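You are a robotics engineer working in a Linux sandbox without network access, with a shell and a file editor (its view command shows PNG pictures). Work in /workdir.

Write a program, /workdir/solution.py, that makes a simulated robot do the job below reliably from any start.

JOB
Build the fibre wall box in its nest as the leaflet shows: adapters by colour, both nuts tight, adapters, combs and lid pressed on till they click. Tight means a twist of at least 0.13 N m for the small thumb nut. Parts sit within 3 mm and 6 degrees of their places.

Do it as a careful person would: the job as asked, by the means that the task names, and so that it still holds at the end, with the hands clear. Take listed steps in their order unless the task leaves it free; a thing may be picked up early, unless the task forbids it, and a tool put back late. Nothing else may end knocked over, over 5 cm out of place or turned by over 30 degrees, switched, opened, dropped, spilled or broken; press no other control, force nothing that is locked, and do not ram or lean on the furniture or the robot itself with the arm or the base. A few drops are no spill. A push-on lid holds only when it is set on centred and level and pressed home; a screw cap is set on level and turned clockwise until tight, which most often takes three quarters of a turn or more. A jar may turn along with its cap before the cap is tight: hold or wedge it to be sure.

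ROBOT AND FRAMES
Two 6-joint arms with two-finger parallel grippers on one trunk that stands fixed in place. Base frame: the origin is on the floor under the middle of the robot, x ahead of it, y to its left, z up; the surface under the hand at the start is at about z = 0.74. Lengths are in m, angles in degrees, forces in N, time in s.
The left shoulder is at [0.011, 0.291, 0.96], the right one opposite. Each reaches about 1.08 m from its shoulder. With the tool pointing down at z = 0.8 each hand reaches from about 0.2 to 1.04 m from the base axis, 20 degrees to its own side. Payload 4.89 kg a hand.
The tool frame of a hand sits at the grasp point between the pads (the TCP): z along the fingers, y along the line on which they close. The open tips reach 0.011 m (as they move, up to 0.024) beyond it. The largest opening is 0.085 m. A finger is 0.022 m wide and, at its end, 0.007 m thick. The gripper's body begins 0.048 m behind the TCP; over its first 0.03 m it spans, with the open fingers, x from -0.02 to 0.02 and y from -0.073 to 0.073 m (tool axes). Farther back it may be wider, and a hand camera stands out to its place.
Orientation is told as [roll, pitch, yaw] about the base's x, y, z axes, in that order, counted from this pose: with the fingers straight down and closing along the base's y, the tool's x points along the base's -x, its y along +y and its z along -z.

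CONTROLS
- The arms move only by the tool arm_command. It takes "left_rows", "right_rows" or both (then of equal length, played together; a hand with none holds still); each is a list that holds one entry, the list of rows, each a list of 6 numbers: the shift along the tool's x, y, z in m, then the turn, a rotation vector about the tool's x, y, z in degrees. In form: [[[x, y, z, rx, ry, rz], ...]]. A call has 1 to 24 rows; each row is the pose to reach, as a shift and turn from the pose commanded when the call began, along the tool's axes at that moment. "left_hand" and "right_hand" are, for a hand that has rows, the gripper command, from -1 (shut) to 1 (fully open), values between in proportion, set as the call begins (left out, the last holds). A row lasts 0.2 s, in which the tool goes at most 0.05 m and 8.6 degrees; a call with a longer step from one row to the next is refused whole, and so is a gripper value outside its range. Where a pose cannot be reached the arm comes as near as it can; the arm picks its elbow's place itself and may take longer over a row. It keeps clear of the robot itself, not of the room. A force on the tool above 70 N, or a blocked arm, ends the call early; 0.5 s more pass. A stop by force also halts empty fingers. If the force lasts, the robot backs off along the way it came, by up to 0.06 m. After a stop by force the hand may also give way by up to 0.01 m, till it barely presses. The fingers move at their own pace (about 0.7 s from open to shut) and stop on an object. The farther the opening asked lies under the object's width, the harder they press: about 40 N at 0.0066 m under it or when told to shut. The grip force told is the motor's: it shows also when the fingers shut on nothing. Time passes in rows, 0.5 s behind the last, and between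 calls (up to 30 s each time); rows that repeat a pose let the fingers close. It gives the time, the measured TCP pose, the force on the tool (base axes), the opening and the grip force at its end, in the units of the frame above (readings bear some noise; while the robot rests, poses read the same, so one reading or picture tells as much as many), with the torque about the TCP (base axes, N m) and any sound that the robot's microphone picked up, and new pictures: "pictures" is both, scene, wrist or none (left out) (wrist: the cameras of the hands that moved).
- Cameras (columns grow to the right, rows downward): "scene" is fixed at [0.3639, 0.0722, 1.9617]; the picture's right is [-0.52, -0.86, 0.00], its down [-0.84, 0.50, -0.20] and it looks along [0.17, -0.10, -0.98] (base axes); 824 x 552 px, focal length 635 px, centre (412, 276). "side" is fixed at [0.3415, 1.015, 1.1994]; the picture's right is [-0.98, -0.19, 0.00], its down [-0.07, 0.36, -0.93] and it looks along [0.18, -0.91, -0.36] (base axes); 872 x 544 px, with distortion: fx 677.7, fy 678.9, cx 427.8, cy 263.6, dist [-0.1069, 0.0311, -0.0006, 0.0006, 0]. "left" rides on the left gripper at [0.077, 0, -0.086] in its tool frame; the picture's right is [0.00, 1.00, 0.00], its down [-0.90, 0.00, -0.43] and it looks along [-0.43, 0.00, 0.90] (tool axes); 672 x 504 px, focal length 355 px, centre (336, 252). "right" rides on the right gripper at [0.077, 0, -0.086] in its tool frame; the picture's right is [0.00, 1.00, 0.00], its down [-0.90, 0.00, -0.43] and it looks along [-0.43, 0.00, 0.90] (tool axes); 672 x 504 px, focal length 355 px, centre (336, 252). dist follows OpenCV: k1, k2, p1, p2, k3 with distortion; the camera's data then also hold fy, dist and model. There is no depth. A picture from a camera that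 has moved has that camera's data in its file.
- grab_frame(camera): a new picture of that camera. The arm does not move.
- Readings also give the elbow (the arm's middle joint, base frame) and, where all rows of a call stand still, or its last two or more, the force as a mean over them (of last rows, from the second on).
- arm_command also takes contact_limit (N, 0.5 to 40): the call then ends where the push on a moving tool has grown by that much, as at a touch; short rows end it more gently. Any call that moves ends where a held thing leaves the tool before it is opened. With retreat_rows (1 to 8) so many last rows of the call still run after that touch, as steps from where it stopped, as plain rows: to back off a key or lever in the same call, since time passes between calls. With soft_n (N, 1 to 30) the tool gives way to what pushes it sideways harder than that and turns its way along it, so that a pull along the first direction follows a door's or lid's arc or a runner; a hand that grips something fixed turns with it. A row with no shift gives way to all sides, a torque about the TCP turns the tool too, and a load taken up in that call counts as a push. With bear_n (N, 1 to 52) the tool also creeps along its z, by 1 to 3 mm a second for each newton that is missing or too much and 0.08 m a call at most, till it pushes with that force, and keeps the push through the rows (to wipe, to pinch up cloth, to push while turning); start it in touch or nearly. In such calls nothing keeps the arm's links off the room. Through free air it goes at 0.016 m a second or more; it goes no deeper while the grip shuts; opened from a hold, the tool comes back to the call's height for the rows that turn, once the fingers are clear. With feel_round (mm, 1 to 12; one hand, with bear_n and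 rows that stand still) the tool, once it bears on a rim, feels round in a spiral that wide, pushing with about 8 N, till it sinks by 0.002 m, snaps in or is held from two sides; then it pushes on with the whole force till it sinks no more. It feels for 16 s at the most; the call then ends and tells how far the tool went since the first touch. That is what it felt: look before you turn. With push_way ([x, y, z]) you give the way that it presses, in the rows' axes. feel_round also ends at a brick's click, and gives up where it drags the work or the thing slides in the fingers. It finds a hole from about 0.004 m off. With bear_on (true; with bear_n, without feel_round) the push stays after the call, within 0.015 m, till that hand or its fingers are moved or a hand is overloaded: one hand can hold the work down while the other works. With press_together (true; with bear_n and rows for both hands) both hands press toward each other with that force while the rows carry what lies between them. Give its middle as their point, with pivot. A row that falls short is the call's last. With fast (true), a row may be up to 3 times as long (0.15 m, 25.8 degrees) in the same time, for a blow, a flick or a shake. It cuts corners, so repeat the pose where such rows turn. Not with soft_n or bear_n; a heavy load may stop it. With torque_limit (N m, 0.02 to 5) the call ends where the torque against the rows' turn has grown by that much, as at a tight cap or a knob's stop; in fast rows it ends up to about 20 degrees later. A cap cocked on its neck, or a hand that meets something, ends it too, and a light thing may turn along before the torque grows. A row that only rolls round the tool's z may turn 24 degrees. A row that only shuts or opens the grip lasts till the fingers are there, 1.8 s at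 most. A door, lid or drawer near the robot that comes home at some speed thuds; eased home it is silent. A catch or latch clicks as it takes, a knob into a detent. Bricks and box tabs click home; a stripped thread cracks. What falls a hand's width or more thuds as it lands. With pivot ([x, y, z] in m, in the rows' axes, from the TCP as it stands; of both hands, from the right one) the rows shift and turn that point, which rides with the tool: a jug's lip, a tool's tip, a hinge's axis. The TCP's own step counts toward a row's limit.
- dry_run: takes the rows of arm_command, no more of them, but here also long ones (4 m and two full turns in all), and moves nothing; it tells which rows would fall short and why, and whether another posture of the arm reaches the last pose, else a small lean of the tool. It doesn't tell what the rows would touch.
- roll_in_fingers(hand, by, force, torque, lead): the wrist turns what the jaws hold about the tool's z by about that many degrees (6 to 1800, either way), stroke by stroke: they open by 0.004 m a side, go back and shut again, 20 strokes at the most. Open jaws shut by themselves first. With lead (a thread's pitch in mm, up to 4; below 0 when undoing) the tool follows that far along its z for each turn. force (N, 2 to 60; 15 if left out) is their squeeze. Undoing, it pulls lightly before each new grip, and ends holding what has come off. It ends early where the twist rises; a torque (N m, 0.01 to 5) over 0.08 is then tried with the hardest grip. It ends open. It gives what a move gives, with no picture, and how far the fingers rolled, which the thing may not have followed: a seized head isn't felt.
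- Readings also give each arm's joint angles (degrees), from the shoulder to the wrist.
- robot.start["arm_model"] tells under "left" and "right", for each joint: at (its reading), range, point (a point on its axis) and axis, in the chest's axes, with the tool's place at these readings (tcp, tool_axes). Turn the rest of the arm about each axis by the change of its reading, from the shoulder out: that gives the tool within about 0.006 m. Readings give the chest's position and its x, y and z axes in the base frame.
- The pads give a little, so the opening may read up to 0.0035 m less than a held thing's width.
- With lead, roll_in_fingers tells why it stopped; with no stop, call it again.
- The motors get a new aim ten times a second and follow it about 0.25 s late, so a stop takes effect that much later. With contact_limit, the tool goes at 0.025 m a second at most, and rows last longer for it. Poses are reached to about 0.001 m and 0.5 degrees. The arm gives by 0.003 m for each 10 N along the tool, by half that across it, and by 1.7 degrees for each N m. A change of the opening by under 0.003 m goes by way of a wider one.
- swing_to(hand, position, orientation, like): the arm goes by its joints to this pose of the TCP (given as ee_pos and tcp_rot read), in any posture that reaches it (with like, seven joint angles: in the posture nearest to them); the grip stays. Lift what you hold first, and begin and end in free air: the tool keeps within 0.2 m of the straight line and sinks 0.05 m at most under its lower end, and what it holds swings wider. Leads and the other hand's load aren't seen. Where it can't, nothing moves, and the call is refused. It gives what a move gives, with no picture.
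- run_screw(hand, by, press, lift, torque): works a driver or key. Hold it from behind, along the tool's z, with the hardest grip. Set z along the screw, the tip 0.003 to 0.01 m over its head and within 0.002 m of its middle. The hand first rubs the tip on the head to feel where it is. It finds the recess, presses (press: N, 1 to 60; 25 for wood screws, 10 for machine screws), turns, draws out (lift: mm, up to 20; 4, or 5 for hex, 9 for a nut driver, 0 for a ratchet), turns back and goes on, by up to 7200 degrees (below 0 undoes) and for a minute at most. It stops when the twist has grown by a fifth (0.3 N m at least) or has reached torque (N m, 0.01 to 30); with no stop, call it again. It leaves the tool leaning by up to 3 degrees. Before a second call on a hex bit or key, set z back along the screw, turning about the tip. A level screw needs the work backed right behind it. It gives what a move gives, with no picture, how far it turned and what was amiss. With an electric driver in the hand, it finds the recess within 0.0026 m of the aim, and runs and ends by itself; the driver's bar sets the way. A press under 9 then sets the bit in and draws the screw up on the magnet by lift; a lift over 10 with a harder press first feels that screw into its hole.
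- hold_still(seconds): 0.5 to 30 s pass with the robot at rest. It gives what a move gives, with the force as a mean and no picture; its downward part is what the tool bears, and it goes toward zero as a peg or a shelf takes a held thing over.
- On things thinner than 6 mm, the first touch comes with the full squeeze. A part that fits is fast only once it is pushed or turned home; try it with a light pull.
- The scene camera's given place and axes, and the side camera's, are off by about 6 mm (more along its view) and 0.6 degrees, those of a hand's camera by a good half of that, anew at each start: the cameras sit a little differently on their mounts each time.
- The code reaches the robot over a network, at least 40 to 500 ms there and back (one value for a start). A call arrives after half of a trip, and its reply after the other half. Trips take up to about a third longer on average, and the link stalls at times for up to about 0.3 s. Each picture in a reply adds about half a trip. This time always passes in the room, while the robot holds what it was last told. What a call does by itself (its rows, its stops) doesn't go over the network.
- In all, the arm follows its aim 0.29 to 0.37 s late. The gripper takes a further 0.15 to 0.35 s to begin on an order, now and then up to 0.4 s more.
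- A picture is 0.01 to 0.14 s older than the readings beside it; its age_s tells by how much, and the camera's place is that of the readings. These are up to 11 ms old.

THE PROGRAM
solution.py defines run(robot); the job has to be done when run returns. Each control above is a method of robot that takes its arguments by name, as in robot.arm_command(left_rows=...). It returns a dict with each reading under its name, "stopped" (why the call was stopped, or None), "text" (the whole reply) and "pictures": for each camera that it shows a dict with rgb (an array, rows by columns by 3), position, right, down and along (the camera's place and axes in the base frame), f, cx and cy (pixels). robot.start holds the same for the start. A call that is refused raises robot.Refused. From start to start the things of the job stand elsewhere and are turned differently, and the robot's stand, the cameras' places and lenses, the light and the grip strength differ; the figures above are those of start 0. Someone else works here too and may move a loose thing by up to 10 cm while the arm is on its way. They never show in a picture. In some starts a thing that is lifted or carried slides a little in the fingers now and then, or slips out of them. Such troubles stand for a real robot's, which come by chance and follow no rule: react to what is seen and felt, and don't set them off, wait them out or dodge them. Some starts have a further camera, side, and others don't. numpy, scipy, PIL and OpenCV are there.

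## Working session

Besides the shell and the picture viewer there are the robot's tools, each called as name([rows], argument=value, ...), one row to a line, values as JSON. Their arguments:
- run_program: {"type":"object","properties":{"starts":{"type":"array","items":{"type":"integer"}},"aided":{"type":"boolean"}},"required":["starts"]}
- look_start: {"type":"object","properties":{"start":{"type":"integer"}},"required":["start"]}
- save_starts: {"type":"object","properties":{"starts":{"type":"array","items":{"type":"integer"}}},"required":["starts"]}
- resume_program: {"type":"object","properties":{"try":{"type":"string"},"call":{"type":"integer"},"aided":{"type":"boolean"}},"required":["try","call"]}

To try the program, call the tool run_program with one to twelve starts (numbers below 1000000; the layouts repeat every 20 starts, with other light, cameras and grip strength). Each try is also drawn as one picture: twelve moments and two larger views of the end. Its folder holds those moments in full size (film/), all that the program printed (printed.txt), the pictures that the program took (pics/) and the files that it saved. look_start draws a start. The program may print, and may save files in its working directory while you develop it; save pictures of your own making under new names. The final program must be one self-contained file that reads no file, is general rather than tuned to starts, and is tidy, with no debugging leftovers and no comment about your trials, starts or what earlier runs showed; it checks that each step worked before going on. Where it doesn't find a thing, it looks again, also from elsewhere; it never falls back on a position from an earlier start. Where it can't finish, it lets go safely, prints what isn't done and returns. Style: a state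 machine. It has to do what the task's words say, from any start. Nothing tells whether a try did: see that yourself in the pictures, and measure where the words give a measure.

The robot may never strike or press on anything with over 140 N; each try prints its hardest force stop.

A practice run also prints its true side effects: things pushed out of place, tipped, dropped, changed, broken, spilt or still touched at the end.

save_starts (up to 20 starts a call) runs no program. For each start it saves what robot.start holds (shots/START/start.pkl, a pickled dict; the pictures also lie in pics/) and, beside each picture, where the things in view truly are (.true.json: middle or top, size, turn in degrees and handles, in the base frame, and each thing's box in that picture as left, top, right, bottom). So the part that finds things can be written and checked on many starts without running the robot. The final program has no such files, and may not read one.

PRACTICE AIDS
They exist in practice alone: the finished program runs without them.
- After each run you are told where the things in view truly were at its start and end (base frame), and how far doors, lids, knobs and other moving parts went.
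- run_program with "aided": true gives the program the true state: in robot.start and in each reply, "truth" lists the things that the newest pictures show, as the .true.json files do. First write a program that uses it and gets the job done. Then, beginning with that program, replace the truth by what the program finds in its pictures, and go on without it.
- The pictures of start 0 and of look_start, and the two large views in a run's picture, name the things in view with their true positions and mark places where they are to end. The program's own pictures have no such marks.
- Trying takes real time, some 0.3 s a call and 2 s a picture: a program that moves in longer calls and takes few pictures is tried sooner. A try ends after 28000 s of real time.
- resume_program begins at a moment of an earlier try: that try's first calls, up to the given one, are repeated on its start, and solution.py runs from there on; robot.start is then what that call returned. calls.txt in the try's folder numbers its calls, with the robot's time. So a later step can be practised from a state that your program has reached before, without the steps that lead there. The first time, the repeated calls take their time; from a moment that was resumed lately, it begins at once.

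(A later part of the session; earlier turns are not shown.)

```bash
cd /workdir && cat src/e_plan.py src/d_arm.py
```

```text
# ---------------------------------------------------------------- what stands where

class Scene:
    """The bench with the box, the parts fitted in it and the loose parts."""

    def __init__(self, box, bench):
        self.box, self.bench = box, bench
        self.loose, self.fitted = [], []
        self.trails, self.last_poses = {}, {}
        x, y = np.indices(np.array(Bench.CELLS) * Bench.CELL) + Bench.CORNER[:, None, None]
        self.surroundings = np.float32(np.where(y < bench.wall_y - 7, 1000, 0))
        if bench.leaflet:
            self.surroundings += bench.leaflet.heights(x, y)

    def assembly(self, box):
        """Shapes and poses of the box and of what is fitted in it."""
        return [(BOX, box), (BOX_FITTINGS, box)] + [(s.kind.shape, box @ s.seat) for s in self.fitted]

    def things(self, box=None, without=None):
        """Shapes and poses of all that is known to stand on the bench."""
        return self.assembly(box or self.box) + [(p.kind.shape, p.pose) for p in self.loose if p is not without]

    def update(self, chart):
        """Takes in the loose parts that the chart shows and forgets those that it shows gone."""
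        for shape, pose in self.assembly(self.box) + [(p.kind.shape, p.pose) for p in self.loose if p.astray]:
            chart.take(shape, pose)
        if self.bench.leaflet:
            chart.take(self.bench.leaflet, self.bench.leaflet.pose)
        for part in [p for p in self.loose if not p.astray and chart.lacks(p)]:
            self.forget(part)
        for new in chart.find_parts():
            rivals = [p for p in self.loose if not p.astray and (p.covers(new) or new.covers(p))]
            if not self.bench.holds(new.pose.p[None])[0] or any(self.outranks(p, new) for p in rivals):
                continue
            self.loose = [p for p in self.loose if p not in rivals] + [new]
            for rival in rivals:
                if rival.kind is not new.kind:
                    self.lose(rival.kind, rival.pose)

    @staticmethod
    def outranks(old, new):
        if old.kind is new.kind:
            return old.seen_from < 0.8 * new.seen_from and np.linalg.norm(old.pose.p - new.pose.p) < 5
        return old.kind.size[0] > 2 * new.kind.size[0] and old.kind.paint == new.kind.paint

    def forget(self, part):
        self.loose.remove(part)
        self.lose(part.kind, part.pose)

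    def lose(self, kind, pose, since=None):
        """Notes a part's last known pose, and its way there in stretches that one look can cover."""
        since = since or pose
        marks = np.linspace(pose.p, since.p, 2 + int(np.linalg.norm(pose.p - since.p) / 280))
        self.trails[kind] = list(zip(marks[1:], marks)) + [self.way_across_box]
        self.last_poses[kind] = pose

    @property
    def way_across_box(self):
        return tuple(self.box([(0, -150, 0), (0, 150, 0)]))

    def next_trail(self, kind):
        """The stretches on which a part may lie, one after the other."""
        stretches = self.trails.setdefault(kind, [self.way_across_box])
        stretches.append(stretches.pop(0))
        return stretches[-1]

    def parts(self, kind):
        return [p for p in self.loose if p.kind is kind]


class Relief:
    """The height of everything in the scene over each mm of the bench, widened by a margin."""

    def __init__(self, scene, margin, without=None):
        things = scene.things(without=without)
        self.z = scene.box.p[2]
        heights = np.zeros_like(scene.surroundings)
        for hull in sorted((pose(h) for shape, pose in things for h in shape.hulls), key=lambda h: h[:, 2].max()):
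            cells = np.int32(np.round((hull[:, :2] - Bench.CORNER)[:, ::-1] * 8))
            cv2.fillConvexPoly(heights, cv2.convexHull(cells), float(hull[:, 2].max() - self.z), shift=3)
        disc = cv2.getStructuringElement(cv2.MORPH_ELLIPSE, (2 * margin + 1,) * 2)
        self.heights = cv2.dilate(np.maximum(heights, scene.surroundings), disc)

    def depth(self, points, floor=0.0):
        """How deep the deepest of these points lies in something; below zero if all are clear."""
        cells = np.clip(np.int32(np.round(points[..., :2] - Bench.CORNER)), 0, np.array(self.heights.shape) - 1)
        return (np.maximum(self.heights[cells[..., 0], cells[..., 1]], floor) + self.z - points[..., 2]).max(-1)


@cache
def hand_points(opening, width):
    """Points on the underside of the hand, for fingers that close from opening to width."""
    tip, half = tip_reach(width), opening / 2
    points = [(x, y, -70) for x in (55, 78, 100) for y in (0, 16, 32)]
    points += [(x, y, -42) for x in (-20, 0, 20) for y in (30, 45, 60, 73)]
    points += [(x, y, tip - up) for x in np.linspace(-11, 11, 7) for up in (0, 8, 20)
               for y in np.linspace(width / 2, half + 7.5, 5)]
    points += [(x, half + out, tip - up) for x in (-7.5, 0, 7.5) for out, up in ((11, 6), (15, 14), (22, 36))]
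    for radius, z in ((48, -80), (60, -160), (75, -230), (75, -300)):
        points += [(radius * np.cos(a), radius * np.sin(a), z) for a in np.linspace(0, np.pi, 9)]
    return np.vstack([points, np.array(points) * (1, -1, 1)])


@cache
def body_points(kind):
    """Points on the bottom and the top of the block that holds a part."""
    x, y = [np.linspace(-size / 2, size / 2, int(size / 8) + 2) for size in kind.size[:2]]
    return np.array(list(product(x, y, (0, kind.size[2]))))


# ---------------------------------------------------------------- planning

VANTAGE_DISTANCE = 140.0
LEANS = (0, -8, 8, -15, 15, -22, 22, -30, 30, -40, -50, -60)
SKEWS = (6, 12, 18, 25, 34, 45)
LIFTS = (0, 2.5, 5, 9, 13)
PLAYS = ((14, 0), (9, 1.5), (5, 5), (3, 12))
LYINGS = turn([(0, 0, 0), (180, 0, 0), (90, 0, 0), (-90, 0, 0), (0, 90, 0), (0, -90, 0)])


@dataclass(frozen=True, eq=False)
class Grip:
    """A way to hold a kind of part. A plain one is good for fitting it; others only for moving it.

    tool is the tool's pose in the part's frame, held the part's pose in the shut hand, and laying
    the tool's pose over the spot where it lays the part. The fingers touch at span and end at width.
    """
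    cost: float
    tool: Pose
    held: Pose
    laying: Pose
    width: float
    span: float
    opening: float
    plain: bool


def lines_across(kind, lying):
    """Where fingers can close on a part that lies like this: cost, yaw, skew, offset, width and span.

    Fingers that close at a skew turn the part with them. A round part always counts as turned.
    """
    level = abs(lying[2, 2]) > 0.5
    if level and (kind.round or kind.knob):
        width = kind.knob or kind.size[1]
        return [(0.01 * (angle % 90) + abs(x), angle * (not kind.round), angle * kind.round, x, width, width)
                for angle in range(0, 360, 15) for x in (0, -4, 4, -8, 8)]
    lines = []
    for yaw in (0, 90, 180, 270):
        length, width, _ = abs(turn((0, 0, -yaw)) @ lying) @ kind.size
        crosswise = level and yaw % 180 > 0
        cost = crosswise * (3 + width / 10)
        if crosswise and kind.flange:
            lines += [(9, yaw, 0, x, ADAPTER_WIDTH, ADAPTER_WIDTH) for x in (-length / 2, length / 2)]
        else:
            lines += [(cost + 25 * abs(x) / length, yaw, 0, x, width, width)
                      for x in np.linspace(-1, 1, 9) * np.clip(0.42 * length, length / 4 + 8, 62)]
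        for skew, side in product(SKEWS if width < length + 10 else (), (-1, 1)):
            cos, sin = np.cos(np.radians(skew)), np.sin(np.radians(skew))
            span = min(width * cos + length * sin, (width + FINGER_WIDTH * sin) / cos)
            lines.append((cost + 10 + skew / 2, yaw, side * skew, 0, width, span))
    return lines


def leaning_tool(x, z, lean, width):
    """The tool that closes along y on x with its lowest point at z, its camera's side lowered by lean."""
    axes = turn((0, -lean, 0)) @ DOWN
    tips = np.array([x + np.clip(0.22 * lean, -8, 8), 0, z + 11 * abs(axes[2, 0])])
    return Pose(tips - axes[:, 2] * tip_reach(width), axes)


def purchase(kind, held, width):
    """By how many mm the pads overlap the faces on which they close. Zero if they meet something else."""
    x, y, z = held(kind.shape.points).T
    overlap = np.minimum(FINGER_WIDTH / 2 - abs(x), tip_reach(width) - z)
    if (overlap[abs(y) > width / 2 + 0.5] > -1).any():
        return 0.0
    return min(overlap[abs(y - side * width / 2) < 0.5].max(initial=0) for side in (-1, 1))


def righting(kind, tool, held, lean, width):
    """The cost and the pose of a tool that swings the held part over and lays it on its next face."""
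    swung = Pose(r=turn((0, lean - LEANS[-1], 0))) @ tool
    body = (swung @ held)(body_points(kind))
    bottom = min(body[:, 2].min(), swung(hand_points(width + 9, width))[:, 2].min())
    cost = 0.4 * (30 - lean) + 0.4 * np.ptp(body[:, 2]) + 1.5 * (body[:, 2].min() - bottom)
    return cost, swung.shifted(-body[:, 0].mean(), 0, 0.6 - bottom)


@cache
def grips(kind, face):
    """All ways to hold a part that lies on this face, the best first."""
    lying, upright, found = LYINGS[face], face == 0, []
    height = abs(lying[2]) @ kind.size
    part = Pose((0, 0, height / 2) - lying @ kind.middle, lying)
    lowest = kind.tip_height if upright else max(1.5, height / 2 - 7 if kind.round else height - 17)
    for line, lean, lift in product(lines_across(kind, lying), LEANS, LIFTS):
        cost, yaw, skew, offset, width, span = line
        laying = leaning_tool(offset, lowest + lift, lean, width)
        tool, squared = part.inv() @ Pose.flat(0, 0, 0, yaw + skew) @ laying, Pose.flat(0, 0, 0, -yaw) @ part
        held = laying.inv() @ squared
        overlap = purchase(kind, held, width)
        if overlap < 1 or span > WIDE_OPEN:
            continue
        plain = upright and cost < 1 and lean == 0 and lift == 0
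        cost += 0.6 * min(lift, 6) * lift + 8 * max(0, 5 - overlap) + 12 * (not plain)
        if lean >= 0 and -squared.r[0, 2] > squared.r[2, 2] + 0.5:
            extra, laying = righting(kind, laying, held, lean, width)
        else:
            extra = 0.35 * abs(lean) + 45 * (not upright)
        found += [Grip(cost + extra + risk, tool, held, laying, width, span, min(span + play, WIDE_OPEN), plain)
                  for play, risk in PLAYS if span + play < WIDE_OPEN + 4]
    return sorted(found, key=lambda grip: grip.cost)


@dataclass
class Grasp:
    """A grip on one part by one arm. It is direct if the arm can go on to fit the part."""
    cost: float
    arm: Arm
    part: Part
    grip: Grip
    tool: Pose
    direct: bool


def seat_pose(scene, arm, step, held):
    """The tool pose that puts a part, held like this, in its seat. None if out of reach."""
    poses = [arm.box @ step.seat @ Pose.flat(0, 0, 0, yaw) @ held.inv() for yaw in (0, 180)]
    poses = [pose for pose in poses if arm.leeway(pose, scene.bench.wall_y) > 5]
    return min(poses, key=lambda pose: abs(arm.posture(pose)[2]), default=None)


def plan_grasp(scene, arms, step, part, relief, failed=(), worst=np.inf):
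    """The best grasp of this part, or None. It prefers the first arm and shuns tool poses that failed."""
    best, wall_y = None, scene.bench.wall_y
    faces = np.flatnonzero(LYINGS[:, 2] @ part.pose.r[2] > 0.57)
    for grip in merge(*[grips(part.kind, face) for face in faces], key=lambda grip: grip.cost):
        if grip.cost > worst:
            break
        tool = part.pose @ grip.tool
        points = tool(hand_points(grip.opening, grip.width))
        if (tool.tilt > 65 or relief.depth(points) > 0.5
                or tool(hand_points(WIDE_OPEN, 0))[:, 1].min() < wall_y + 4):
            continue
        repeats = sum(np.linalg.norm(tool.p - f.p) < 6 and abs(tool.r[:, 1] @ f.r[:, 1]) > 0.9 for f in failed)
        crowding = any(relief.depth(points + (dx, dy, 0)) > -0.5 for dx in (-2, 2) for dy in (-2, 2))
        for order, arm in enumerate(arms):
            leeway = min(arm.leeway(pose, wall_y) for pose in (tool, tool.shifted(dz=80)))
            if leeway < 0:
                continue
            direct = grip.plain and not part.astray and seat_pose(scene, arm, step, grip.held) is not None
            turning = abs(arm.coordinates(tool)[3] - arm.coordinates(arm.aim)[3])
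            cost = (grip.cost + 12 * (grip.plain and not direct) + 3 * crowding + 8 * repeats + 2 * order
                    + 0.15 * max(0, 20 - leeway) + 0.006 * (turning + abs(arm.posture(tool)[2])))
            if cost < worst:
                best, worst = Grasp(cost, arm, part, grip, tool, direct), cost
    return best


def spare_places(scene, arms, step, grip):
    """Tool poses that lay the held part on free bench from where it can be fitted, the nearest first."""
    arm, kind, wall_y = arms[0], step.kind, scene.bench.wall_y
    now = arm.tool @ grip.laying.inv()
    wide, narrow = Relief(scene, 24), Relief(scene, 1)
    hand = hand_points(grip.width + 9, grip.width)
    spots = [scene.box((x, y, 0)) for x in range(-280, 81, 20) for y in range(-340, 421, 20)]
    for spot in sorted(spots, key=lambda spot: np.linalg.norm(spot - now.p)):
        for swing in (0, 45, -45, 90, -90, 135, -135, 180):
            tool = Pose.flat(*spot, now.yaw + swing) @ grip.laying
            place = Pose.flat(*spot, (tool @ grip.held).yaw)
            ground = place(body_points(kind))
            if (spot[0] > 400 and wide.depth(ground) < 0.1 and wide.depth(tool(hand[hand[:, 2] < -40])) < -3
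                    and arm.leeway(tool, wall_y) > 10
                    and scene.bench.holds(np.vstack([ground + (d, d, 0) for d in (-30, 30)])).all()
                    and any(a.leeway(tool_pose(tool.p, 0), wall_y) > 25 for a in arms)):
                if plan_grasp(scene, arms, step, Part(kind, place), narrow, worst=5):
                    yield tool
                break


def plan_vantage(scene, arm, spot, yaw):
    """A tool pose that points at the spot from as nearly above it as the arm can, or None."""
    relief, hand = Relief(scene, 10), hand_points(WIDE_OPEN, WIDE_OPEN)
    homeward = (arm.rest.p - spot) * (1, 1, 0) + (-150, 50, 0)
    homeward /= np.linalg.norm(homeward)
    for lean in range(0, 41, 8):
        for back in (0, 40, 80):
            pose = tool_pose(spot + back * homeward, yaw, lean * np.cross((0, 0, 1), homeward)[:2])
            pose.p -= VANTAGE_DISTANCE * pose.r[:, 2]
            if arm.leeway(pose, scene.bench.wall_y) > 10 and relief.depth(pose(hand), 70) < -10:
                return pose
    return None


def plan_route(scene, arm, goal, points, floor):
    """The rows of a way to the goal that keeps these tool points over everything, or None."""
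    relief = Relief(scene, 10)
    start, end = arm.coordinates(arm.aim), arm.coordinates(goal)
    back = min(start[0], end[0], scene.box.p[0])
    detours = ([], [(back, start[1], start)], [(back, end[1], end)],
               [(back - 60, start[1], start), (back - 60, end[1], end)])
    best = (np.inf, None)
    for detour in detours:
        corners = [start] + [np.r_[x, y, like[2:]] for x, y, like in detour] + [end]
        course = np.vstack([np.linspace(a, b, 2 + int(np.delete(abs(b - a), 2).max() / 8))
                            for a, b in zip(corners, corners[1:])])
        needed = course[:, 2] + [relief.depth(pose(points), floor) + 10 for pose in poses_of(course)]
        run = np.r_[0, np.cumsum(np.linalg.norm(np.diff(course[:, :2], axis=0), axis=1))]
        hump = np.minimum(np.maximum.accumulate(needed), np.maximum.accumulate(needed[::-1])[::-1])
        ends = np.maximum(hump[[0, -1]], (start[2], end[2]))
        hump[[0, -1]] = ends
        course[:, 2] = (hump[None] - 0.6 * abs(run[:, None] - run[None])).max(1)
        cost = run[-1] + 4 * course[:, 2].max()
        if cost < best[0] and all(arm.leeway(pose, scene.bench.wall_y) > -8 for pose in poses_of(course)):
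            best = (cost, course)
        if best[1] is not None and needed.max() < scene.box.p[2] + 140:
            break
    if best[1] is None:
        return None
    course = best[1]
    legs = [([start, course[0]], 30), (course, 45), ([course[-1], end], 30)]
    return [pose for leg, stride in legs if np.ptp(leg, axis=0).max() > 0.05
            for pose in eased(np.array(leg), stride)] or [goal]


# ---------------------------------------------------------------- the arms

ARM_REACH = 806.0
ROLL_LIMIT = 165.0
WALL_GAP = 75.0
BENCH_GAP = 120.0


class Setback(Exception):
    """Something went wrong that a new look and a new attempt may put right."""


class Impasse(Exception):
    """The job can't go on."""


def tool_pose(position, yaw, lean=(0.0, 0.0)):
    """The tool pointing down at this yaw, then leant by a rotation vector about base x and y."""
    return Pose(position, turn((lean[0], lean[1], 0)) @ turn((0, 0, yaw)) @ DOWN)


def lean_of(tool):
    axis = np.cross((0, 0, -1), tool.r[:, 2])[:2]
    size = np.linalg.norm(axis)
    return axis * np.degrees(np.arcsin(min(size, 1.0))) / max(size, 1e-9)


def poses_of(course):
    """Tool poses of a course: rows of position, yaw and lean."""
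    return [tool_pose(c[:3], c[3], c[4:]) for c in course]


def eased(course, stride):
    """The poses of the rows that run along a course, starting and ending gently."""
    steps = np.diff(course, axis=0)
    run = np.r_[0, np.cumsum(np.maximum(np.linalg.norm(steps[:, :3], axis=1) / stride,
                                        np.linalg.norm(steps[:, 3:], axis=1) / 7.0))]
    count = 1
    while True:
        paces = np.minimum(np.minimum(1 + np.arange(count), count - np.arange(count)) / 3, 1)
        if paces.sum() >= run[-1]:
            break
        count += 1
    marks = np.cumsum(paces) / paces.sum() * run[-1]
    return poses_of(np.stack([np.interp(marks, run, column) for column in np.transpose(course)], 1))


class Arm:
    """One arm with its gripper and camera. Poses are in mm, in the base frame.

    tool is the measured pose. aim is where the tool would be if nothing were in its way.
    box is the box as this arm's camera saw it. clicked follows the sounds of snap fits.
    """

    def __init__(self, robot, name):
        self.robot, self.name = robot, name
        self.side = 1 if name == "left" else -1
        self.foot = (np.array(robot.start["arm_model"][name]["point"][0])
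                     + robot.start["chest position"]) * 1000
        self.rest = tool_pose((440, 430 if self.side > 0 else -330, 1020), 0)
        self.mount_error = np.zeros(6)
        self.box = self.bench_tone = None
        self.clicked = False
        self.read(robot.start)
        self.aim = self.tool

    def read(self, reply):
        self.reply = reply
        angles = reply[self.name + "_tcp_rot"]
        self.tool = Pose(np.array(reply[self.name + "_ee_pos"]) * 1000,
                         Rotation.from_euler("xyz", angles, degrees=True).as_matrix() @ DOWN)
        self.opening = reply[self.name + "_grip_width"] * 1000
        self.force = np.array(reply.get(self.name + "_mean force", reply[self.name + "_wrist_force"]))
        self.twist = reply[self.name + "_torque"][2]
        heard = str(reply.get("heard"))
        if "snap" in heard or "pop" in heard:
            self.clicked = heard.rfind("snap") > heard.rfind("pop")

    def posture(self, tool):
        """Heading of the arm's plane, the forearm's end and the wrist's roll for a tool pose."""
        wrist = tool.p - 242 * tool.r[:, 2] - self.foot
        offset = -134.0 * self.side
        heading = np.arctan2(wrist[1], wrist[0]) - np.arcsin(offset / max(np.hypot(*wrist[:2]), 135))
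        across = np.array([-np.sin(heading), np.cos(heading), 0])
        outward = np.cross(tool.r[:, 2], across)
        outward /= np.linalg.norm(outward)
        forearm_end = self.foot + wrist - 100 * outward - offset * across
        back = -tool.r[:, 0]
        roll = np.arctan2(-np.cross(outward, back) @ tool.r[:, 2], outward @ back)
        return np.degrees(heading), forearm_end, np.degrees(roll)

    def leeway(self, tool, wall_y):
        """By how many mm the pose is within reach and keeps the forearm off the wall."""
        _, forearm_end, roll = self.posture(tool)
        stretch = np.linalg.norm(forearm_end - self.foot)
        return min(stretch - 250, ARM_REACH - stretch, 5 * (ROLL_LIMIT - abs(roll)),
                   forearm_end[1] - wall_y - WALL_GAP, forearm_end[2] - NOMINAL_BENCH_Z - BENCH_GAP,
                   self.side * tool.p[1] + 220)

    def coordinates(self, tool):
        """Position, unwrapped yaw and lean: the coordinates in which the tool moves straight."""
        lean = lean_of(tool)
        yaw = Pose(r=turn((-lean[0], -lean[1], 0)) @ tool.r).yaw
        heading = self.posture(tool)[0]
        return np.r_[tool.p, heading + wrap(yaw - heading), lean]

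    @property
    def roll_angle(self):
        """The upright tool's yaw, counted from the arm's plane."""
        return self.coordinates(self.tool)[3] - self.posture(self.tool)[0]

    def send(self, poses, opening=None, **options):
        """One arm_command through these poses. Returns why it stopped, or None."""
        back = self.aim.inv()
        rows = []
        for pose in poses:
            step = back @ pose
            rows.append([float(v) for v in
                         np.r_[step.p / 1000, Rotation.from_matrix(step.r).as_rotvec(degrees=True)]])
        options[self.name + "_rows"] = [rows]
        if opening is not None:
            options[self.name + "_hand"] = float(np.interp(opening, OPENINGS, GRIP_COMMANDS))
        self.read(self.robot.arm_command(**options))
        stopped = self.reply["stopped"]
        if not stopped:
            self.aim = poses[-1]
        elif "on the row's line" in stopped:
            self.aim = poses[-1].shifted(dz=self.tool.p[2] - poses[-1].p[2])
        else:
            self.aim = self.tool
        return stopped

    def follow(self, poses, opening=None, **options):
        """Goes through free air along these poses."""
        for i in range(0, len(poses), 24):
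            stopped = self.send(poses[i:i + 24], opening, **options)
            if stopped:
                raise Setback(stopped)
        self.aim = self.tool

    def move(self, target, opening=None, stride=45.0):
        self.follow(eased([self.coordinates(self.aim), self.coordinates(target)], stride), opening)

    def rise(self, height):
        self.move(self.aim.shifted(dz=height))

    def lower(self, target, limit, pace=2.5):
        """Goes straight down to the target, or until it meets something. Returns why it stopped."""
        height = self.aim.p[2] - target.p[2]
        poses = [target.shifted(dz=dz) for dz in np.linspace(height, 0, int(abs(height) / pace) + 2)[1:]]
        for i in range(0, len(poses), 21):
            part = poses[i:i + 21]
            stopped = self.send(part + part[-1:] * 2, contact_limit=limit)
            if stopped:
                return stopped
        return None

    def descend(self, target):
        """Feels its way down to a target in free air, and corrects its aim just before it."""
        for height in (7, 0):
            if self.lower(target.shifted(dz=height), 7, pace=4):
                raise Setback("the hand met something on its way down")
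            self.aim = self.tool

    def grip(self, opening):
        self.send([self.aim], opening)

    def roll(self, axis, height, angle, **options):
        """Turns the upright tool about an axis to this angle from the arm's plane."""
        start = self.coordinates(self.aim)
        yaw = self.posture(self.aim)[0] + angle
        course = np.linspace(start, (*axis, height, yaw, 0, 0), 2 + int(abs(yaw - start[3]) / 23))
        return self.send(poses_of(course[1:]), **options)

    def tighten(self, twist):
        """Turns the nut between the fingers clockwise. Returns whether this twist was reached."""
        self.read(self.robot.roll_in_fingers(hand=self.name, by=360, force=30, torque=twist,
                                             lead=THREAD_PITCH))
        self.aim = self.tool
        return "torque asked for" in str(self.reply["stopped"])

    def look(self, opening=None):
        """A picture from rest."""
        self.follow([self.aim], opening, pictures="wrist")
        return View(self.reply["pictures"][self.name], self.mount_error, self.opening, self.tool)
```

```bash
cd /workdir && cat src/z_dev.py ex/seatdrop.py; cat an.py; cat ends.py
```

```text
import pickle, sys, time, traceback
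np.set_printoptions(precision=1, suppress=True, linewidth=200)
LOG = []; CALLS = [0]; JOB = [None]; ST = ['']
_F = open('dev.txt', 'w'); _print = print
def print(*a, **k):
    _print(*a, file=_F, flush=True)
    if str(a[0]).startswith(("Can't", "Not done", "The box", "Traceback")): _print(*[str(x)[:150] for x in a])
_tighten = Arm.tighten
def tighten(self, twist):
    r = _tighten(self, twist); CALLS[0] += 1
    print(f"   #{CALLS[0]} t{self.reply['t']:.0f} tighten", twist, r, self.reply['stopped'], self.reply.get('fingers rolled'), self.reply.get('heard'), self.tool.p); return r
Arm.tighten = tighten
def _pp(p): return None if p is None else (p.p.copy(), p.r.copy())
_send = Arm.send
def send(self, poses, opening=None, **o):
    z0 = self.aim
    r = _send(self, poses, opening, **o); CALLS[0] += 1
    j = JOB[0]
    ref = j.seat if j and j.seat is not None and ST[0] in ('insert', 'press', 'screw', 'release') else poses[-1]
    print(f"   #{CALLS[0]} t{self.reply['t']:.0f} {self.name[0]} n{len(poses)} p{self.tool.p} d{self.tool.p - ref.p} a{self.tool.angle_to(ref):.1f} F{self.force} T{self.twist:.2f} w{self.opening:.1f} g{self.reply[self.name + '_grip_force']:.0f}",
          opening if opening is not None else '', self.reply.get('heard') or '', (r or '')[:90])
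    if 'pictures' in o:
        pic = dict(self.reply['pictures'][self.name]); pic.pop('rgb')
        LOG.append(dict(call=CALLS[0], tag=ST[0] + ' ' + (j.to_do[0].name if j.to_do else ''), h=self.name, pic=pic, tool=_pp(self.tool), opening=self.opening,
                        me=self.mount_error.copy(), held=_pp(j.held), box=_pp(self.box), truth=self.reply.get('truth'), tone=self.bench_tone,
                        fitted=len(j.scene.fitted) if j.scene else 0, loose=[(p.kind.name, _pp(p.pose)) for p in j.scene.loose] if j.scene else []))
    return r
Arm.send = send
def _wrap(name):
    f = getattr(Job, name)
    def g(self):
        ST[0] = name; t = time.process_time()
        print(f"{name.upper()} {self.to_do[0].name if self.to_do else ''}")
        r = f(self)
        if name == 'survey' and self.scene:
            print('  boxes', [(a.box.p, round(a.box.yaw, 2), a.mount_error) for a in self.arms], 'missing', [k.name for k in self.missing()], len(self.scene.loose))
        if name == 'approach' and r is State.GRASP:
            g_ = self.grasp_plan; print('  plan', g_.arm.name, g_.part.pose.p, round(g_.part.pose.yaw, 1), round(g_.cost, 1), g_.direct, 'astray' if g_.part.astray else '', 'grip', g_.grip.tool.p, round(g_.grip.tool.yaw), round(g_.grip.tool.tilt), 'lay', round(g_.grip.laying.tilt), 'w %.1f %.1f %.1f' % (g_.grip.width, g_.grip.span, g_.grip.opening), 'tool tilt', round(g_.tool.tilt))
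        if name == 'grasp': print('  held', self.held.p, round(self.held.tilt, 1), round(self.held.yaw, 1))
        return r
    setattr(Job, name, g)
for _s in State:
    if _s is not State.DONE: _wrap(_s.name.lower())
_fit = fit_edges
def fit_edges(views, shape, pose, axes, *a, **k):
    p, s = _fit(views, shape, pose, axes, *a, **k)
    if ST[0] == 'inspect': print(f"     fit inspect {JOB[0].step.name} d{p.p - (JOB[0].arm.box @ JOB[0].step.seat).p} tilt{p.tilt:.1f} a{p.angle_to(pose):.1f} s{s:.2f} views {len(views)} clicked {JOB[0].arm.clicked}")
    if ST[0] == 'check': print(f"     fit check d{p.p - pose.p} a{p.angle_to(pose):.1f} s{s:.2f}")
    return p, s
_find = Hunt.find; _best = Hunt.best_fit
def best_fit(self, *a):
    r = _best(self, *a); print('     hunt fit', r[0](self.kind.middle), 'up %.2f yaw %.0f s%.2f m%.2f' % (r[0].r[2, 2], r[0].yaw, r[1], r[2])); return r
def find(self, trail, **k):
    r = _find(self, trail, **k); print('HUNT', self.kind.name, r and (r.astray, round(float(np.degrees(np.arccos(np.clip(r.pose.r[2, 2], -1, 1)))))), np.array(trail).ravel())
    for e in LOG[-len(self.views):]: e.update(trail=trail, wall=JOB[0].scene.bench.wall_y, fit=[s.name for s in JOB[0].scene.fitted], kind=self.kind.name)
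    return r
Hunt.find = find; Hunt.best_fit = best_fit
_slid = has_slid
def has_slid(*a):
    r = _slid(*a); print('     slid', r); return r
def run(robot):
    JOB[0] = Job(robot)
    try: JOB[0].work()
    except Exception: print(traceback.format_exc()); _print(traceback.format_exc()[-400:])
    finally: pickle.dump(LOG, open('log.pkl', 'wb')); print('cpu', time.process_time())


# dev: forced drops over or near the seat
FATE = {}
def fate(job):
    if not FATE:
        b = job.arm.box.p; rng = FATE['rng'] = np.random.default_rng(int(abs(b[0] * 1000 + b[1] * 77777)))
        names = [s.name for s in STEPS]; big = ['cassette', 'cassette cover', 'lid']
        for n in big + list(rng.permutation([n for n in names if n not in big]))[:4]: FATE[n] = int(rng.choice([0, 0, 0, 2, 3, 4]))
        print('FATE', {str(k): v for k, v in FATE.items() if k != 'rng'})
    return FATE.get(job.step.name)
_carry = Job.carry
def carry(self):
    arm, step = self.arm, self.step
    early = fate(self)
    if early is None: return _carry(self)
    FATE[step.name] = None
    self.seat = seat_pose(self.scene, arm, step, self.held); width = round(arm.opening)
    rows = self.route(self.seat.shifted(dz=step.entry + 10)); i = len(rows) - early
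    print('FORCED drop', step.name, early)
    arm.follow(rows[:i]); arm.send([arm.aim], opening=width + 12); arm.grip(0)
    raise Setback('forced drop')
Job.carry = carry
ATTEMPTS_PER_STEP = 25
import sys,re,glob,os
for d in sorted(sum([glob.glob('runs/'+a+'*') for a in sys.argv[1:]],[])):
    f=d+'/dev.txt' if os.path.exists(d+'/dev.txt') else d+'/printed.txt'
    T=open(f).read().split('\n'); st='';name=''; out=[]; dur={}; t0=0; ins=[]; sl=[]; ch=[]; ref=None; g=0
    for l in T:
        m=re.match(r'([A-Z_]{4,}) (.*)',l)
        if m:
            if st=='INSERT' and last: ins.append(f"{last[0]:.1f}"+(f"x{n}" if n>1 else '')+('!' if last[1] else ''))
            st,name=m.groups(); n=0; last=None
        m=re.search(r'#(\d+) t(\d+) . n(\d+) p\[(.*?)\] d\[(.*?)\].*F\[(.*?)\]',l)
        if m:
            t=int(m[2]); dur[st]=dur.get(st,0)+t-t0; t0=t
            if st=='INSERT' and (int(m[3])>5): 
                z=float(m[5].split()[-1]); last=(z,'stopped' in l); n+= 1 if ((z<8 or 'stopped' in l) and not (int(m[3])>20 and 'stopped' not in l)) else 0
            mg=re.search(r' g(\d+)',l); g=max(g,int(mg[1])) if mg and st=='GRASP' else g
        m=re.search(r'fit (\S+) d\[(.*?)\] a(\S+) s(\S+)',l)
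        if m:
            v=[float(x) for x in m[2].split()]; r=sum(x*x for x in v)**.5
            if m[1]=='slide_seen' and st=='GRASP': ref=r*(1 if v[2]>0 else -1)
            if m[1]=='slide_seen' and st=='CARRY': sl.append(f"{r*(1 if v[2]>0 else -1)-ref:.1f}")
            if m[1]=='check': ch.append((r,float(m[3]),float(m[4])))
        if l.startswith(('Setback',"Can't",'Not done','Traceback','SEARCH','SET_ASIDE')) or 'thud' in l or ' pop' in l or 'crack' in l or (' tighten 0' in l and 'True' not in l): out.append(f"[{t0}s {name}] {l[:130]}" if not l.startswith(('SEARCH','SET_ASIDE')) else ('S' if l.startswith('SEARCH') else 'A')+':'+l.split(' ',1)[1])
    print('==',d,'t',t0,'grip',g,'built' if 'The box is built.' in T else 'FAILED','snaps',sum(l.count('snap')-l.count(' pop') for l in T), 'check max %.1f %.1f min s %.2f'%(max(c[0] for c in ch),max(c[1] for c in ch),min(c[2] for c in ch)) if ch else '')
    if os.environ.get('V'): print('  ins',' '.join(ins))
    print('  ',' | '.join(out))
import sys,glob,os
from PIL import Image,ImageDraw
D=sorted(glob.glob(f'runs/{sys.argv[1]}_*')); W=Image.new('RGB',(4*480,((len(D)+3)//4)*560))
for i,d in enumerate(D):
    f=sorted(glob.glob(d+'/film/*.png'))[-1]; im=Image.open(f).convert('RGB'); im.thumbnail((480,300))
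    p=sorted(glob.glob(d+'/pics/*.png'))[-1]; h=Image.open(p).convert('RGB'); h.thumbnail((480,260))
    W.paste(im,(i%4*480,i//4*560)); W.paste(h,(i%4*480,i//4*560+300)); ImageDraw.Draw(W).text((i%4*480+4,i//4*560+4),os.path.basename(d),fill='yellow')
W.save('v/a.png')
```

```bash
cd /workdir && cat t50.py; head -5 v/neg0.txt; cat v/neg0.txt v/neg1.txt | wc -l; cat src/c_vision.py | sed -n 1,193p
```

```text
# negative hunts: all true parts known, look for one more
from lib import *
from types import SimpleNamespace as NS
part,n=int(sys.argv[1]),int(sys.argv[2]); i=0
_c=Hunt.best_fit
def cand(self,*a): r=_c(self,*a); self.fits=getattr(self,'fits',[])+[r]; return r
Hunt.best_fit=cand
for d in sorted(glob.glob('runs/018*')+glob.glob('runs/027*')+[d for d in glob.glob('runs/029*') if d[-3:] not in('400','403','419')]):
    L=load(d[5:]); G=[]
    for j,e in enumerate(L):
        e['next']=L[min(j+1,len(L)-1)]
        if 'trail' in e:
            if G and G[-1][-1]['trail'] is e['trail'] and e['call']-G[-1][-1]['call']<5: G[-1].append(e)
            else: G.append([e])
    for g in G:
        e=g[-1]; box=Pose(*e['box']); mid=np.mean(e['trail'],0)
        if len(e['next']['loose'])<17-e['fitted'] or np.hypot(*(mid-box.p)[:2])>230: continue
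        i+=1
        if i%n!=part: continue
        sc=Scene(box,NS(wall_y=e['wall'],leaflet=None)); sc.fitted=[SN[x] for x in e['fit']]; sc.loose=[Part(KN[a],Pose(*p)) for a,p in e['next']['loose']]
        V=[view_of(x) for x in g]; k0=KN[e['kind']]
        ks=[k0]+[[GROMMET,COVER,BAR,CASSETTE,SPLITTER,LID][(i//n)%6]]
        for k in dict.fromkeys(ks):
            st=[s for s in STEPS[e['fitted']:] if s.kind is k]
            if not st: continue
            sc.last_poses[k]=(box@st[0].seat).shifted(dz=st[0].entry+10)
            h=Hunt(V,e['tone'],k,sc); h.find(e['trail'],0.33); f,t=h.fits
            pose,s,m=f if min(f[1]/0.8-t[1],f[2]/0.9-t[2])>0 else t
            print(k.name.replace(' ','_'),'s %.2f m %.2f'%(s,m),'at',np.round(box.inv()(pose(k.middle))),'up %.2f'%pose.r[2,2],'(real',k0.name+')',d[5:],e['call'],flush=True)
comb s 0.58 m -0.01 at [35. 26. 39.] up 0.82 (real comb) 018_start100 406
cassette_cover s 0.52 m 0.04 at [  4. -86.   8.] up 1.00 (real comb) 018_start100 406
lid s 0.32 m 0.10 at [149. 190. 120.] up 0.74 (real lid) 018_start100 472
thumb_nut s 0.51 m 0.51 at [ 76. 216.  31.] up 0.85 (real thumb nut) 018_start101 196
cassette s 0.68 m 0.04 at [ 71. 203.  24.] up 1.00 (real thumb nut) 018_start101 196
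213


# ---------------------------------------------------------------- seeing

FLAT_AXES = np.eye(6)[[0, 1, 5]]
MOUNT_SPREAD = np.array([4, 4, 6, 0.5, 0.5, 0.5])


def pixel_jacobian(view, pose, points, axes, with_mount):
    """Pixel motion of the points for each free axis of the pose and of the camera's mount."""
    h = 0.02
    world = pose(points)
    base = view.project(world)
    columns = [view.project(pose.nudged(h * axis)(points)) - base for axis in axes]
    for i in range(6 if with_mount else 0):
        view.mount_error[i] += h
        columns.append(view.project(world) - base)
        view.mount_error[i] -= h
    return np.stack(columns, -1) / h


def robust_step(jacobian, misses, weights, scale, stiffness, pull):
    """Least squares that gives little weight to misses much larger than scale."""
    step = np.zeros(jacobian.shape[1])
    for _ in range(5):
        w = weights / (1 + ((misses - jacobian @ step) / scale) ** 2)
        step = np.linalg.solve(jacobian.T @ (jacobian * w[:, None]) + np.diag(stiffness),
                               jacobian.T @ (w * misses) + stiffness * pull)
    return step


def fit_edges(views, shape, pose, axes, reaches, others=(), with_mount=False):
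    """Moves the pose along the axes until the shape's edges lie on the pictures' edges.

    Returns the pose and the share of the edge points that have a picture's edge under them.
    """
    support = 0.0
    for reach in reaches:
        jacobian, misses, contrast = [], [], []
        for view in views:
            points, uv, normals = view.outline(shape, pose, others)
            if len(points) >= 8:
                found = view.find_edges(uv, normals, reach)
                motion = pixel_jacobian(view, pose, points, axes, with_mount)
                jacobian.append(np.einsum("nck,nc->nk", motion, normals))
                misses.append(found[0])
                contrast.append(found[1])
        if not jacobian:
            return pose, 0.0
        jacobian, misses, contrast = map(np.concatenate, (jacobian, misses, contrast))
        count = jacobian.shape[1]
        step = robust_step(jacobian, misses, np.clip((contrast - 0.025) / 0.1, 0, 1),
                           max(reach / 3, 0.6), np.full(count, 0.2), np.zeros(count))
        pose = pose.nudged(step[:len(axes)] @ axes)
        if with_mount:
            views[0].mount_error += step[len(axes):]
        support = float(np.mean((contrast > 0.05) & (abs(misses - jacobian @ step) < 1.0)))
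    return pose, support


def grain(view):
    """Strength and direction of the edge at each pixel, whichever of its sides is the brighter."""
    log = np.log(view.image + 20)
    gx, gy = [cv2.Sobel(log, cv2.CV_32F, dx, 1 - dx) / 8 for dx in (1, 0)]
    field = np.stack([(gx * gx - gy * gy).sum(2), 2 * (gx * gy).sum(2)], -1)
    return field / (np.linalg.norm(field, axis=2, keepdims=True) + 0.004)


def has_slid(before, after, shape, held):
    """Whether a part shows farther down or along the fingers in the second picture than in the first."""
    pose = before.tool @ held
    rows, columns = np.argwhere(grown(before.cover(shape, pose), 2) & before.clear())[::2].T
    top = before.on_plane(np.stack([columns, rows], 1), pose.p[2] + shape.high[2])
    pattern, later = grain(before)[rows, columns], grain(after)

    def likeness(slide):
        u, v = np.clip(np.int32(before.project(top + slide) + 0.5), 0, np.array(later.shape[1::-1]) - 1).T
        return np.sum(pattern * later[v, u]) / np.sum(pattern ** 2)

    slide = max((d * axis for d in np.arange(-10, 10.1, 0.5) for axis in before.tool.r.T[::2]), key=likeness)
    return np.linalg.norm(slide) > 0.9 or likeness(slide) < 0.25


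def tones(view):
    """Log brightness, log blue over red and log blue over green of every pixel."""
    log = np.log(view.image + 6)
    return np.stack([log.mean(2), log[..., 2] - log[..., 0], log[..., 2] - log[..., 1]], -1)


def bench_tone(views):
    """The bench's tone as this camera renders it: that of the bluest large area."""
    pixels = np.vstack([tones(view)[view.clear()][::7] for view in views])
    tone = np.median(pixels[pixels[:, 1] > np.percentile(pixels[:, 1], 70)], 0)
    return np.median(pixels[(abs(pixels[:, 1:] - tone[1:]) < (0.15, 0.08)).all(1)], 0)


def paints(relative):
    """Masks of the colours that occur, from tones relative to the bench's."""
    light, over_red, over_green = np.moveaxis(relative, -1, 0)
    redness = over_green - over_red
    warm = (over_red < -0.8) | ((over_green < -0.45) & (redness > 0.2))
    green = (over_green < -0.3) & (redness < -0.1)
    blue = (over_green > 0.13) & (over_red > 0.05)
    grey = ~warm & ~green & ((over_red + 1.5 * over_green < -0.4) | (light < -0.9))
    return {"bench": ~(warm | green | blue | grey), "blue": blue, "green": green, "grey": grey,
            "yellow": warm & (redness < 0.66), "orange": warm & (redness > 0.6)}


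def orange_spots(view, tone, z):
    """Middle pixel and bench position of each orange patch of a nest corner's size."""
    mask = np.uint8(paints(tones(view) - tone)["orange"] & view.clear())
    mask = cv2.morphologyEx(mask, cv2.MORPH_CLOSE, np.ones((3, 3)))
    _, _, stats, middles = cv2.connectedComponentsWithStats(mask)
    spots = []
    for area, middle in zip(stats[1:, 4], middles[1:]):
        here, right, below = view.on_plane(middle + np.array([(0, 0), (1, 0), (0, 1)]), z)
        if 150 < area * np.linalg.norm(np.cross(right - here, below - here)) < 1400:
            spots.append((middle, here))
    return spots


def find_nest(views, tone):
    """Rough pose of the nest from its orange corners, or None. Its slots may be on either side.

    views and tone hold each camera's pictures and bench tone.
    """
    z = NOMINAL_BENCH_Z
    spots = np.array([at for camera in views for view in views[camera]
                      for _, at in orange_spots(view, tone[camera], z + 14)]).reshape(-1, 3)
    best, best_cost = None, 42.0
    for a in spots:
        for b in spots:
            d = b - a
            if abs(np.hypot(d[0], d[1]) - 2 * np.hypot(*NEST_MARKS[0, :2])) > 20:
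                continue
            for mark in NEST_MARKS[2:]:
                yaw = np.degrees(np.arctan2(d[1], d[0]) - np.arctan2(mark[1], mark[0]))
                pose = Pose.flat(*(a + b)[:2] / 2, z, wrap(yaw, 180))
                gaps = np.linalg.norm(pose(NEST_MARKS)[:, None] - spots, axis=2).min(1)
                cost = np.minimum(gaps, 25).sum()
                if cost < best_cost:
                    best, best_cost = pose, cost
    return best


def fit_corners(views, tone, box):
    """Fits a hand camera's mount error and the box's pose roughly to the orange corners."""
    mount_error = views[0].mount_error
    spots = [orange_spots(view, tone, box.p[2] + 14) for view in views]
    margin = np.array([(dx, dy, 0) for dx in (-15, 15) for dy in (-15, 15)])
    for _ in range(4):
        jacobian, misses = [np.zeros((0, 9))], [np.zeros(0)]
        for view, seen in zip(views, spots):
            for mark in NEST_MARKS:
                near = [uv for uv, at in seen if np.linalg.norm(at - box(mark)) < 25]
                if len(near) == 1 and view.shows(box(mark + margin)).all():
                    jacobian.append(pixel_jacobian(view, box, mark[None], FLAT_AXES, True)[0])
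                    misses.append(near[0] - view.project(box(mark)))
        misses = np.concatenate(misses)
        step = robust_step(np.vstack(jacobian), misses, np.ones(len(misses)), 8.0,
                           np.r_[[0.01] * 3, 6 / MOUNT_SPREAD ** 2], np.r_[[0] * 3, -mount_error])
        box = box.nudged(step[:3] @ FLAT_AXES)
        mount_error += step[3:]
    return box


def fit_box(views, box):
    """Fits a hand camera's mount error and the box's pose to the box's edges. Returns pose, support."""
    ways = [fit_edges(views, BOX, way, FLAT_AXES, (3,), [(BOX_FITTINGS, way)])[1]
            for way in (box, box @ Pose.flat(0, 0, 0, 180))]
    box = box @ Pose.flat(0, 0, 0, 180 * int(np.argmax(ways)))
    box, _ = fit_edges(views, BOX, box, FLAT_AXES, (7, 5, 4, 3), [(BOX_FITTINGS, box)], True)
    return fit_edges(views, BOX, box, np.eye(6)[[0, 1, 2, 5]], (3, 2, 2, 1.5, 1.5, 1.5),
                     [(BOX_FITTINGS, box)], True)


def calibrate(views, tone, nest):
    """Finds a hand camera's mount error from one guess after another. Returns the box's pose or None."""
    mount_error, random = views[0].mount_error, np.random.default_rng(0)
    mount_error[:] = 0
    rough = fit_corners(views, tone, nest)
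    guesses = [(rough, mount_error.copy())]
    guesses += [(box, share * mount_error + random.normal(0, MOUNT_SPREAD / 2))
                for box, share in [(rough, 1), (nest, 0)] * 10]
    fits = []
    for guess, error in guesses:
        mount_error[:] = error
        box, support = fit_box(views, guess)
        if support > 0.82:
            return box
        fits.append((box, support, mount_error.copy()))
    box, support, mount_error[:] = max(fits, key=itemgetter(1))
    return box if support > 0.6 else None
```

```bash
cd /workdir && ls runs | tail -40; df -h . | tail -1; nproc; grep -E "^FORCED|fit inspect|^HUNT|^Setback|hunt fit" runs/029_start419/dev.txt | head -60
```

```text
021_start304
021_start305
021_start306
021_start307
021_start308
021_start309
021_start310
021_start311
027_start1015
027_start1016
027_start1034
027_start1036
027_start1057
027_start1058
027_start1061
027_start1063
027_start1072
027_start1084
027_start1099
027_start302
028_start312
028_start313
028_start314
028_start315
028_start316
028_start317
028_start318
028_start319
028_start320
028_start321
028_start322
028_start323
029_start400
029_start403
029_start406
029_start409
029_start414
029_start416
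029_start418
029_start419
/dev/vda        252G  5.9G   76G   8% /
2
FORCED drop grommet 1 0
Setback in CARRY: forced drop
     fit inspect grommet 1 d[ 1.4  3.  -2.4] tilt12.0 a12.1 s0.48 views 4 clicked False
     hunt fit [663.8  87.3 756.5] up -0.00 yaw 90 s0.67 m0.31
     hunt fit [664.2  86.5 763.8] up 0.97 yaw -89 s0.90 m0.31
HUNT grommet None [ 682.1 -124.   770.3  664.7   86.9  773.5]
Setback in GRASP: the fingers closed to 0 mm, not on the grommet
     hunt fit [ 863.1 -202.3  747. ] up 1.00 yaw -75 s0.93 m0.79
     hunt fit [ 863.1 -202.6  745.9] up 1.00 yaw -75 s0.92 m0.80
HUNT grommet (np.False_, 0) [ 872.7 -147.3  739.6  872.7 -147.3  739.6]
Setback in INSERT: grommet 1 does not go into its seat
     hunt fit [606.5  85.4 747. ] up 1.00 yaw 90 s0.98 m0.87
     hunt fit [606.5  85.4 746.6] up 1.00 yaw -90 s0.98 m0.86
HUNT grommet (np.False_, 0) [607.2  85.2 739.1 607.2  85.2 739.1]
Setback in INSERT: grommet 1 does not go into its seat
     hunt fit [606.9  86.8 747. ] up 1.00 yaw 90 s0.98 m0.86
     hunt fit [606.9  86.8 747.1] up 1.00 yaw 90 s0.98 m0.85
HUNT grommet (np.False_, 0) [607.5  86.4 739.6 607.5  86.4 739.6]
Setback in INSERT: grommet 1 does not go into its seat
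     hunt fit [606.4  84.4 747. ] up 1.00 yaw -90 s0.97 m0.85
     hunt fit [606.5  84.4 746.9] up 1.00 yaw -90 s0.97 m0.85
HUNT grommet (np.False_, 0) [606.9  84.1 739.3 606.9  84.1 739.3]
Setback in INSERT: grommet 1 does not go into its seat
     hunt fit [605.5  85.  747. ] up 1.00 yaw -90 s0.97 m0.85
     hunt fit [605.6  85.  746.6] up 1.00 yaw 90 s0.96 m0.86
HUNT grommet (np.False_, 0) [606.1  85.2 740.  606.1  85.2 740. ]
Setback in INSERT: grommet 1 does not go into its seat
```

```bash
cd /workdir && cat v/neg0.txt v/neg1.txt | awk '$5>=0.12 && $3>=0.55' | sort -k5 -n -r | cut -c1-130
```

```text
thumb_nut s 0.65 m 0.67 at [-22. 224.  31.] up 0.64 (real thumb nut) 018_start94 399
thumb_nut s 0.61 m 0.66 at [-24. 221.  30.] up -0.51 (real thumb nut) 018_start94 420
thumb_nut s 0.71 m 0.55 at [-20. 223.  30.] up 0.66 (real thumb nut) 018_start94 438
thumb_nut s 0.58 m 0.43 at [-26. 257.  38.] up 0.71 (real thumb nut) 029_start406 250
lid s 0.97 m 0.41 at [-219.    0.   24.] up 1.00 (real lid) 027_start1084 393
lid s 0.97 m 0.38 at [-220.   -1.   24.] up 1.00 (real lid) 029_start409 659
thumb_nut s 0.57 m 0.37 at [-31. 234.  38.] up -0.22 (real thumb nut) 018_start98 190
lid s 0.96 m 0.34 at [-220.   -0.   23.] up 1.00 (real lid) 029_start416 628
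thumb_nut s 0.60 m 0.32 at [  1. 204.  36.] up -0.25 (real thumb nut) 018_start90 242
splitter s 0.59 m 0.30 at [-73. -53.   4.] up -0.94 (real splitter) 029_start409 364
comb s 0.69 m 0.29 at [37.  1. 26.] up 0.10 (real comb) 029_start418 493
clamp_bar s 0.88 m 0.29 at [-80. -54.   7.] up 0.42 (real clamp bar) 029_start414 230
clamp_bar s 0.75 m 0.29 at [-81. -36.  10.] up 0.54 (real clamp bar) 029_start414 252
splitter s 0.57 m 0.28 at [-72. -55.   3.] up -0.92 (real splitter) 027_start1015 253
splitter s 0.68 m 0.27 at [-72. -54.   3.] up -0.94 (real thumb nut) 029_start406 342
lid s 0.76 m 0.27 at [ 4. 51. 56.] up 0.99 (real lid) 029_start414 746
clamp_bar s 0.56 m 0.27 at [-86. -34.  20.] up 0.42 (real green adapter) 018_start91 184
splitter s 0.61 m 0.26 at [-72. -54.   2.] up -0.93 (real splitter) 029_start414 411
lid s 0.92 m 0.26 at [ 4. 51. 56.] up 0.99 (real lid) 029_start414 722
clamp_bar s 0.86 m 0.26 at [-79. -29.   4.] up 0.37 (real grommet) 029_start409 106
splitter s 0.65 m 0.25 at [-73. -49.   5.] up -0.93 (real splitter) 029_start418 275
lid s 0.88 m 0.25 at [-4. 45. 52.] up 0.99 (real lid) 029_start406 725
clamp_bar s 0.57 m 0.24 at [ -31. -121.   25.] up 0.59 (real green adapter) 018_start95 305
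splitter s 0.57 m 0.23 at [-73. -57.   5.] up -0.94 (real splitter) 027_start302 368
clamp_bar s 0.67 m 0.23 at [-27. 111.   7.] up 0.16 (real clamp bar) 018_start99 208
comb s 0.56 m 0.21 at [28. -3. 43.] up 1.00 (real comb) 029_start418 542
cassette s 0.56 m 0.20 at [ -42. -201.   -4.] up 0.99 (real cassette) 029_start414 524
spool s 0.72 m 0.19 at [ 239. -146.   10.] up 0.59 (real spool) 029_start409 435
splitter s 0.84 m 0.17 at [ 82. -28.  -1.] up 0.54 (real blue adapter) 018_start94 155
splitter s 0.62 m 0.17 at [ 76. -63.   5.] up 0.41 (real grommet) 018_start90 81
splitter s 0.55 m 0.17 at [-59. -42.  27.] up -0.42 (real grommet) 018_start99 84
splitter s 0.82 m 0.16 at [ 77. -28.   1.] up 0.28 (real splitter) 027_start302 328
cassette s 0.65 m 0.16 at [  63. -204.   -0.] up 0.97 (real cassette) 029_start406 561
cassette_cover s 0.56 m 0.15 at [36. -0. 19.] up 0.96 (real cassette cover) 027_start1034 554
splitter s 0.63 m 0.14 at [  30. -119.    2.] up 0.95 (real splitter) 027_start1057 269
splitter s 0.61 m 0.14 at [ -33. -119.    2.] up 0.96 (real splitter) 027_start302 347
grommet s 0.58 m 0.13 at [-91. -83.   3.] up 0.41 (real grommet) 018_start95 96
cassette_cover s 0.59 m 0.13 at [ 17. -84.   7.] up 1.00 (real comb) 018_start100 425
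```

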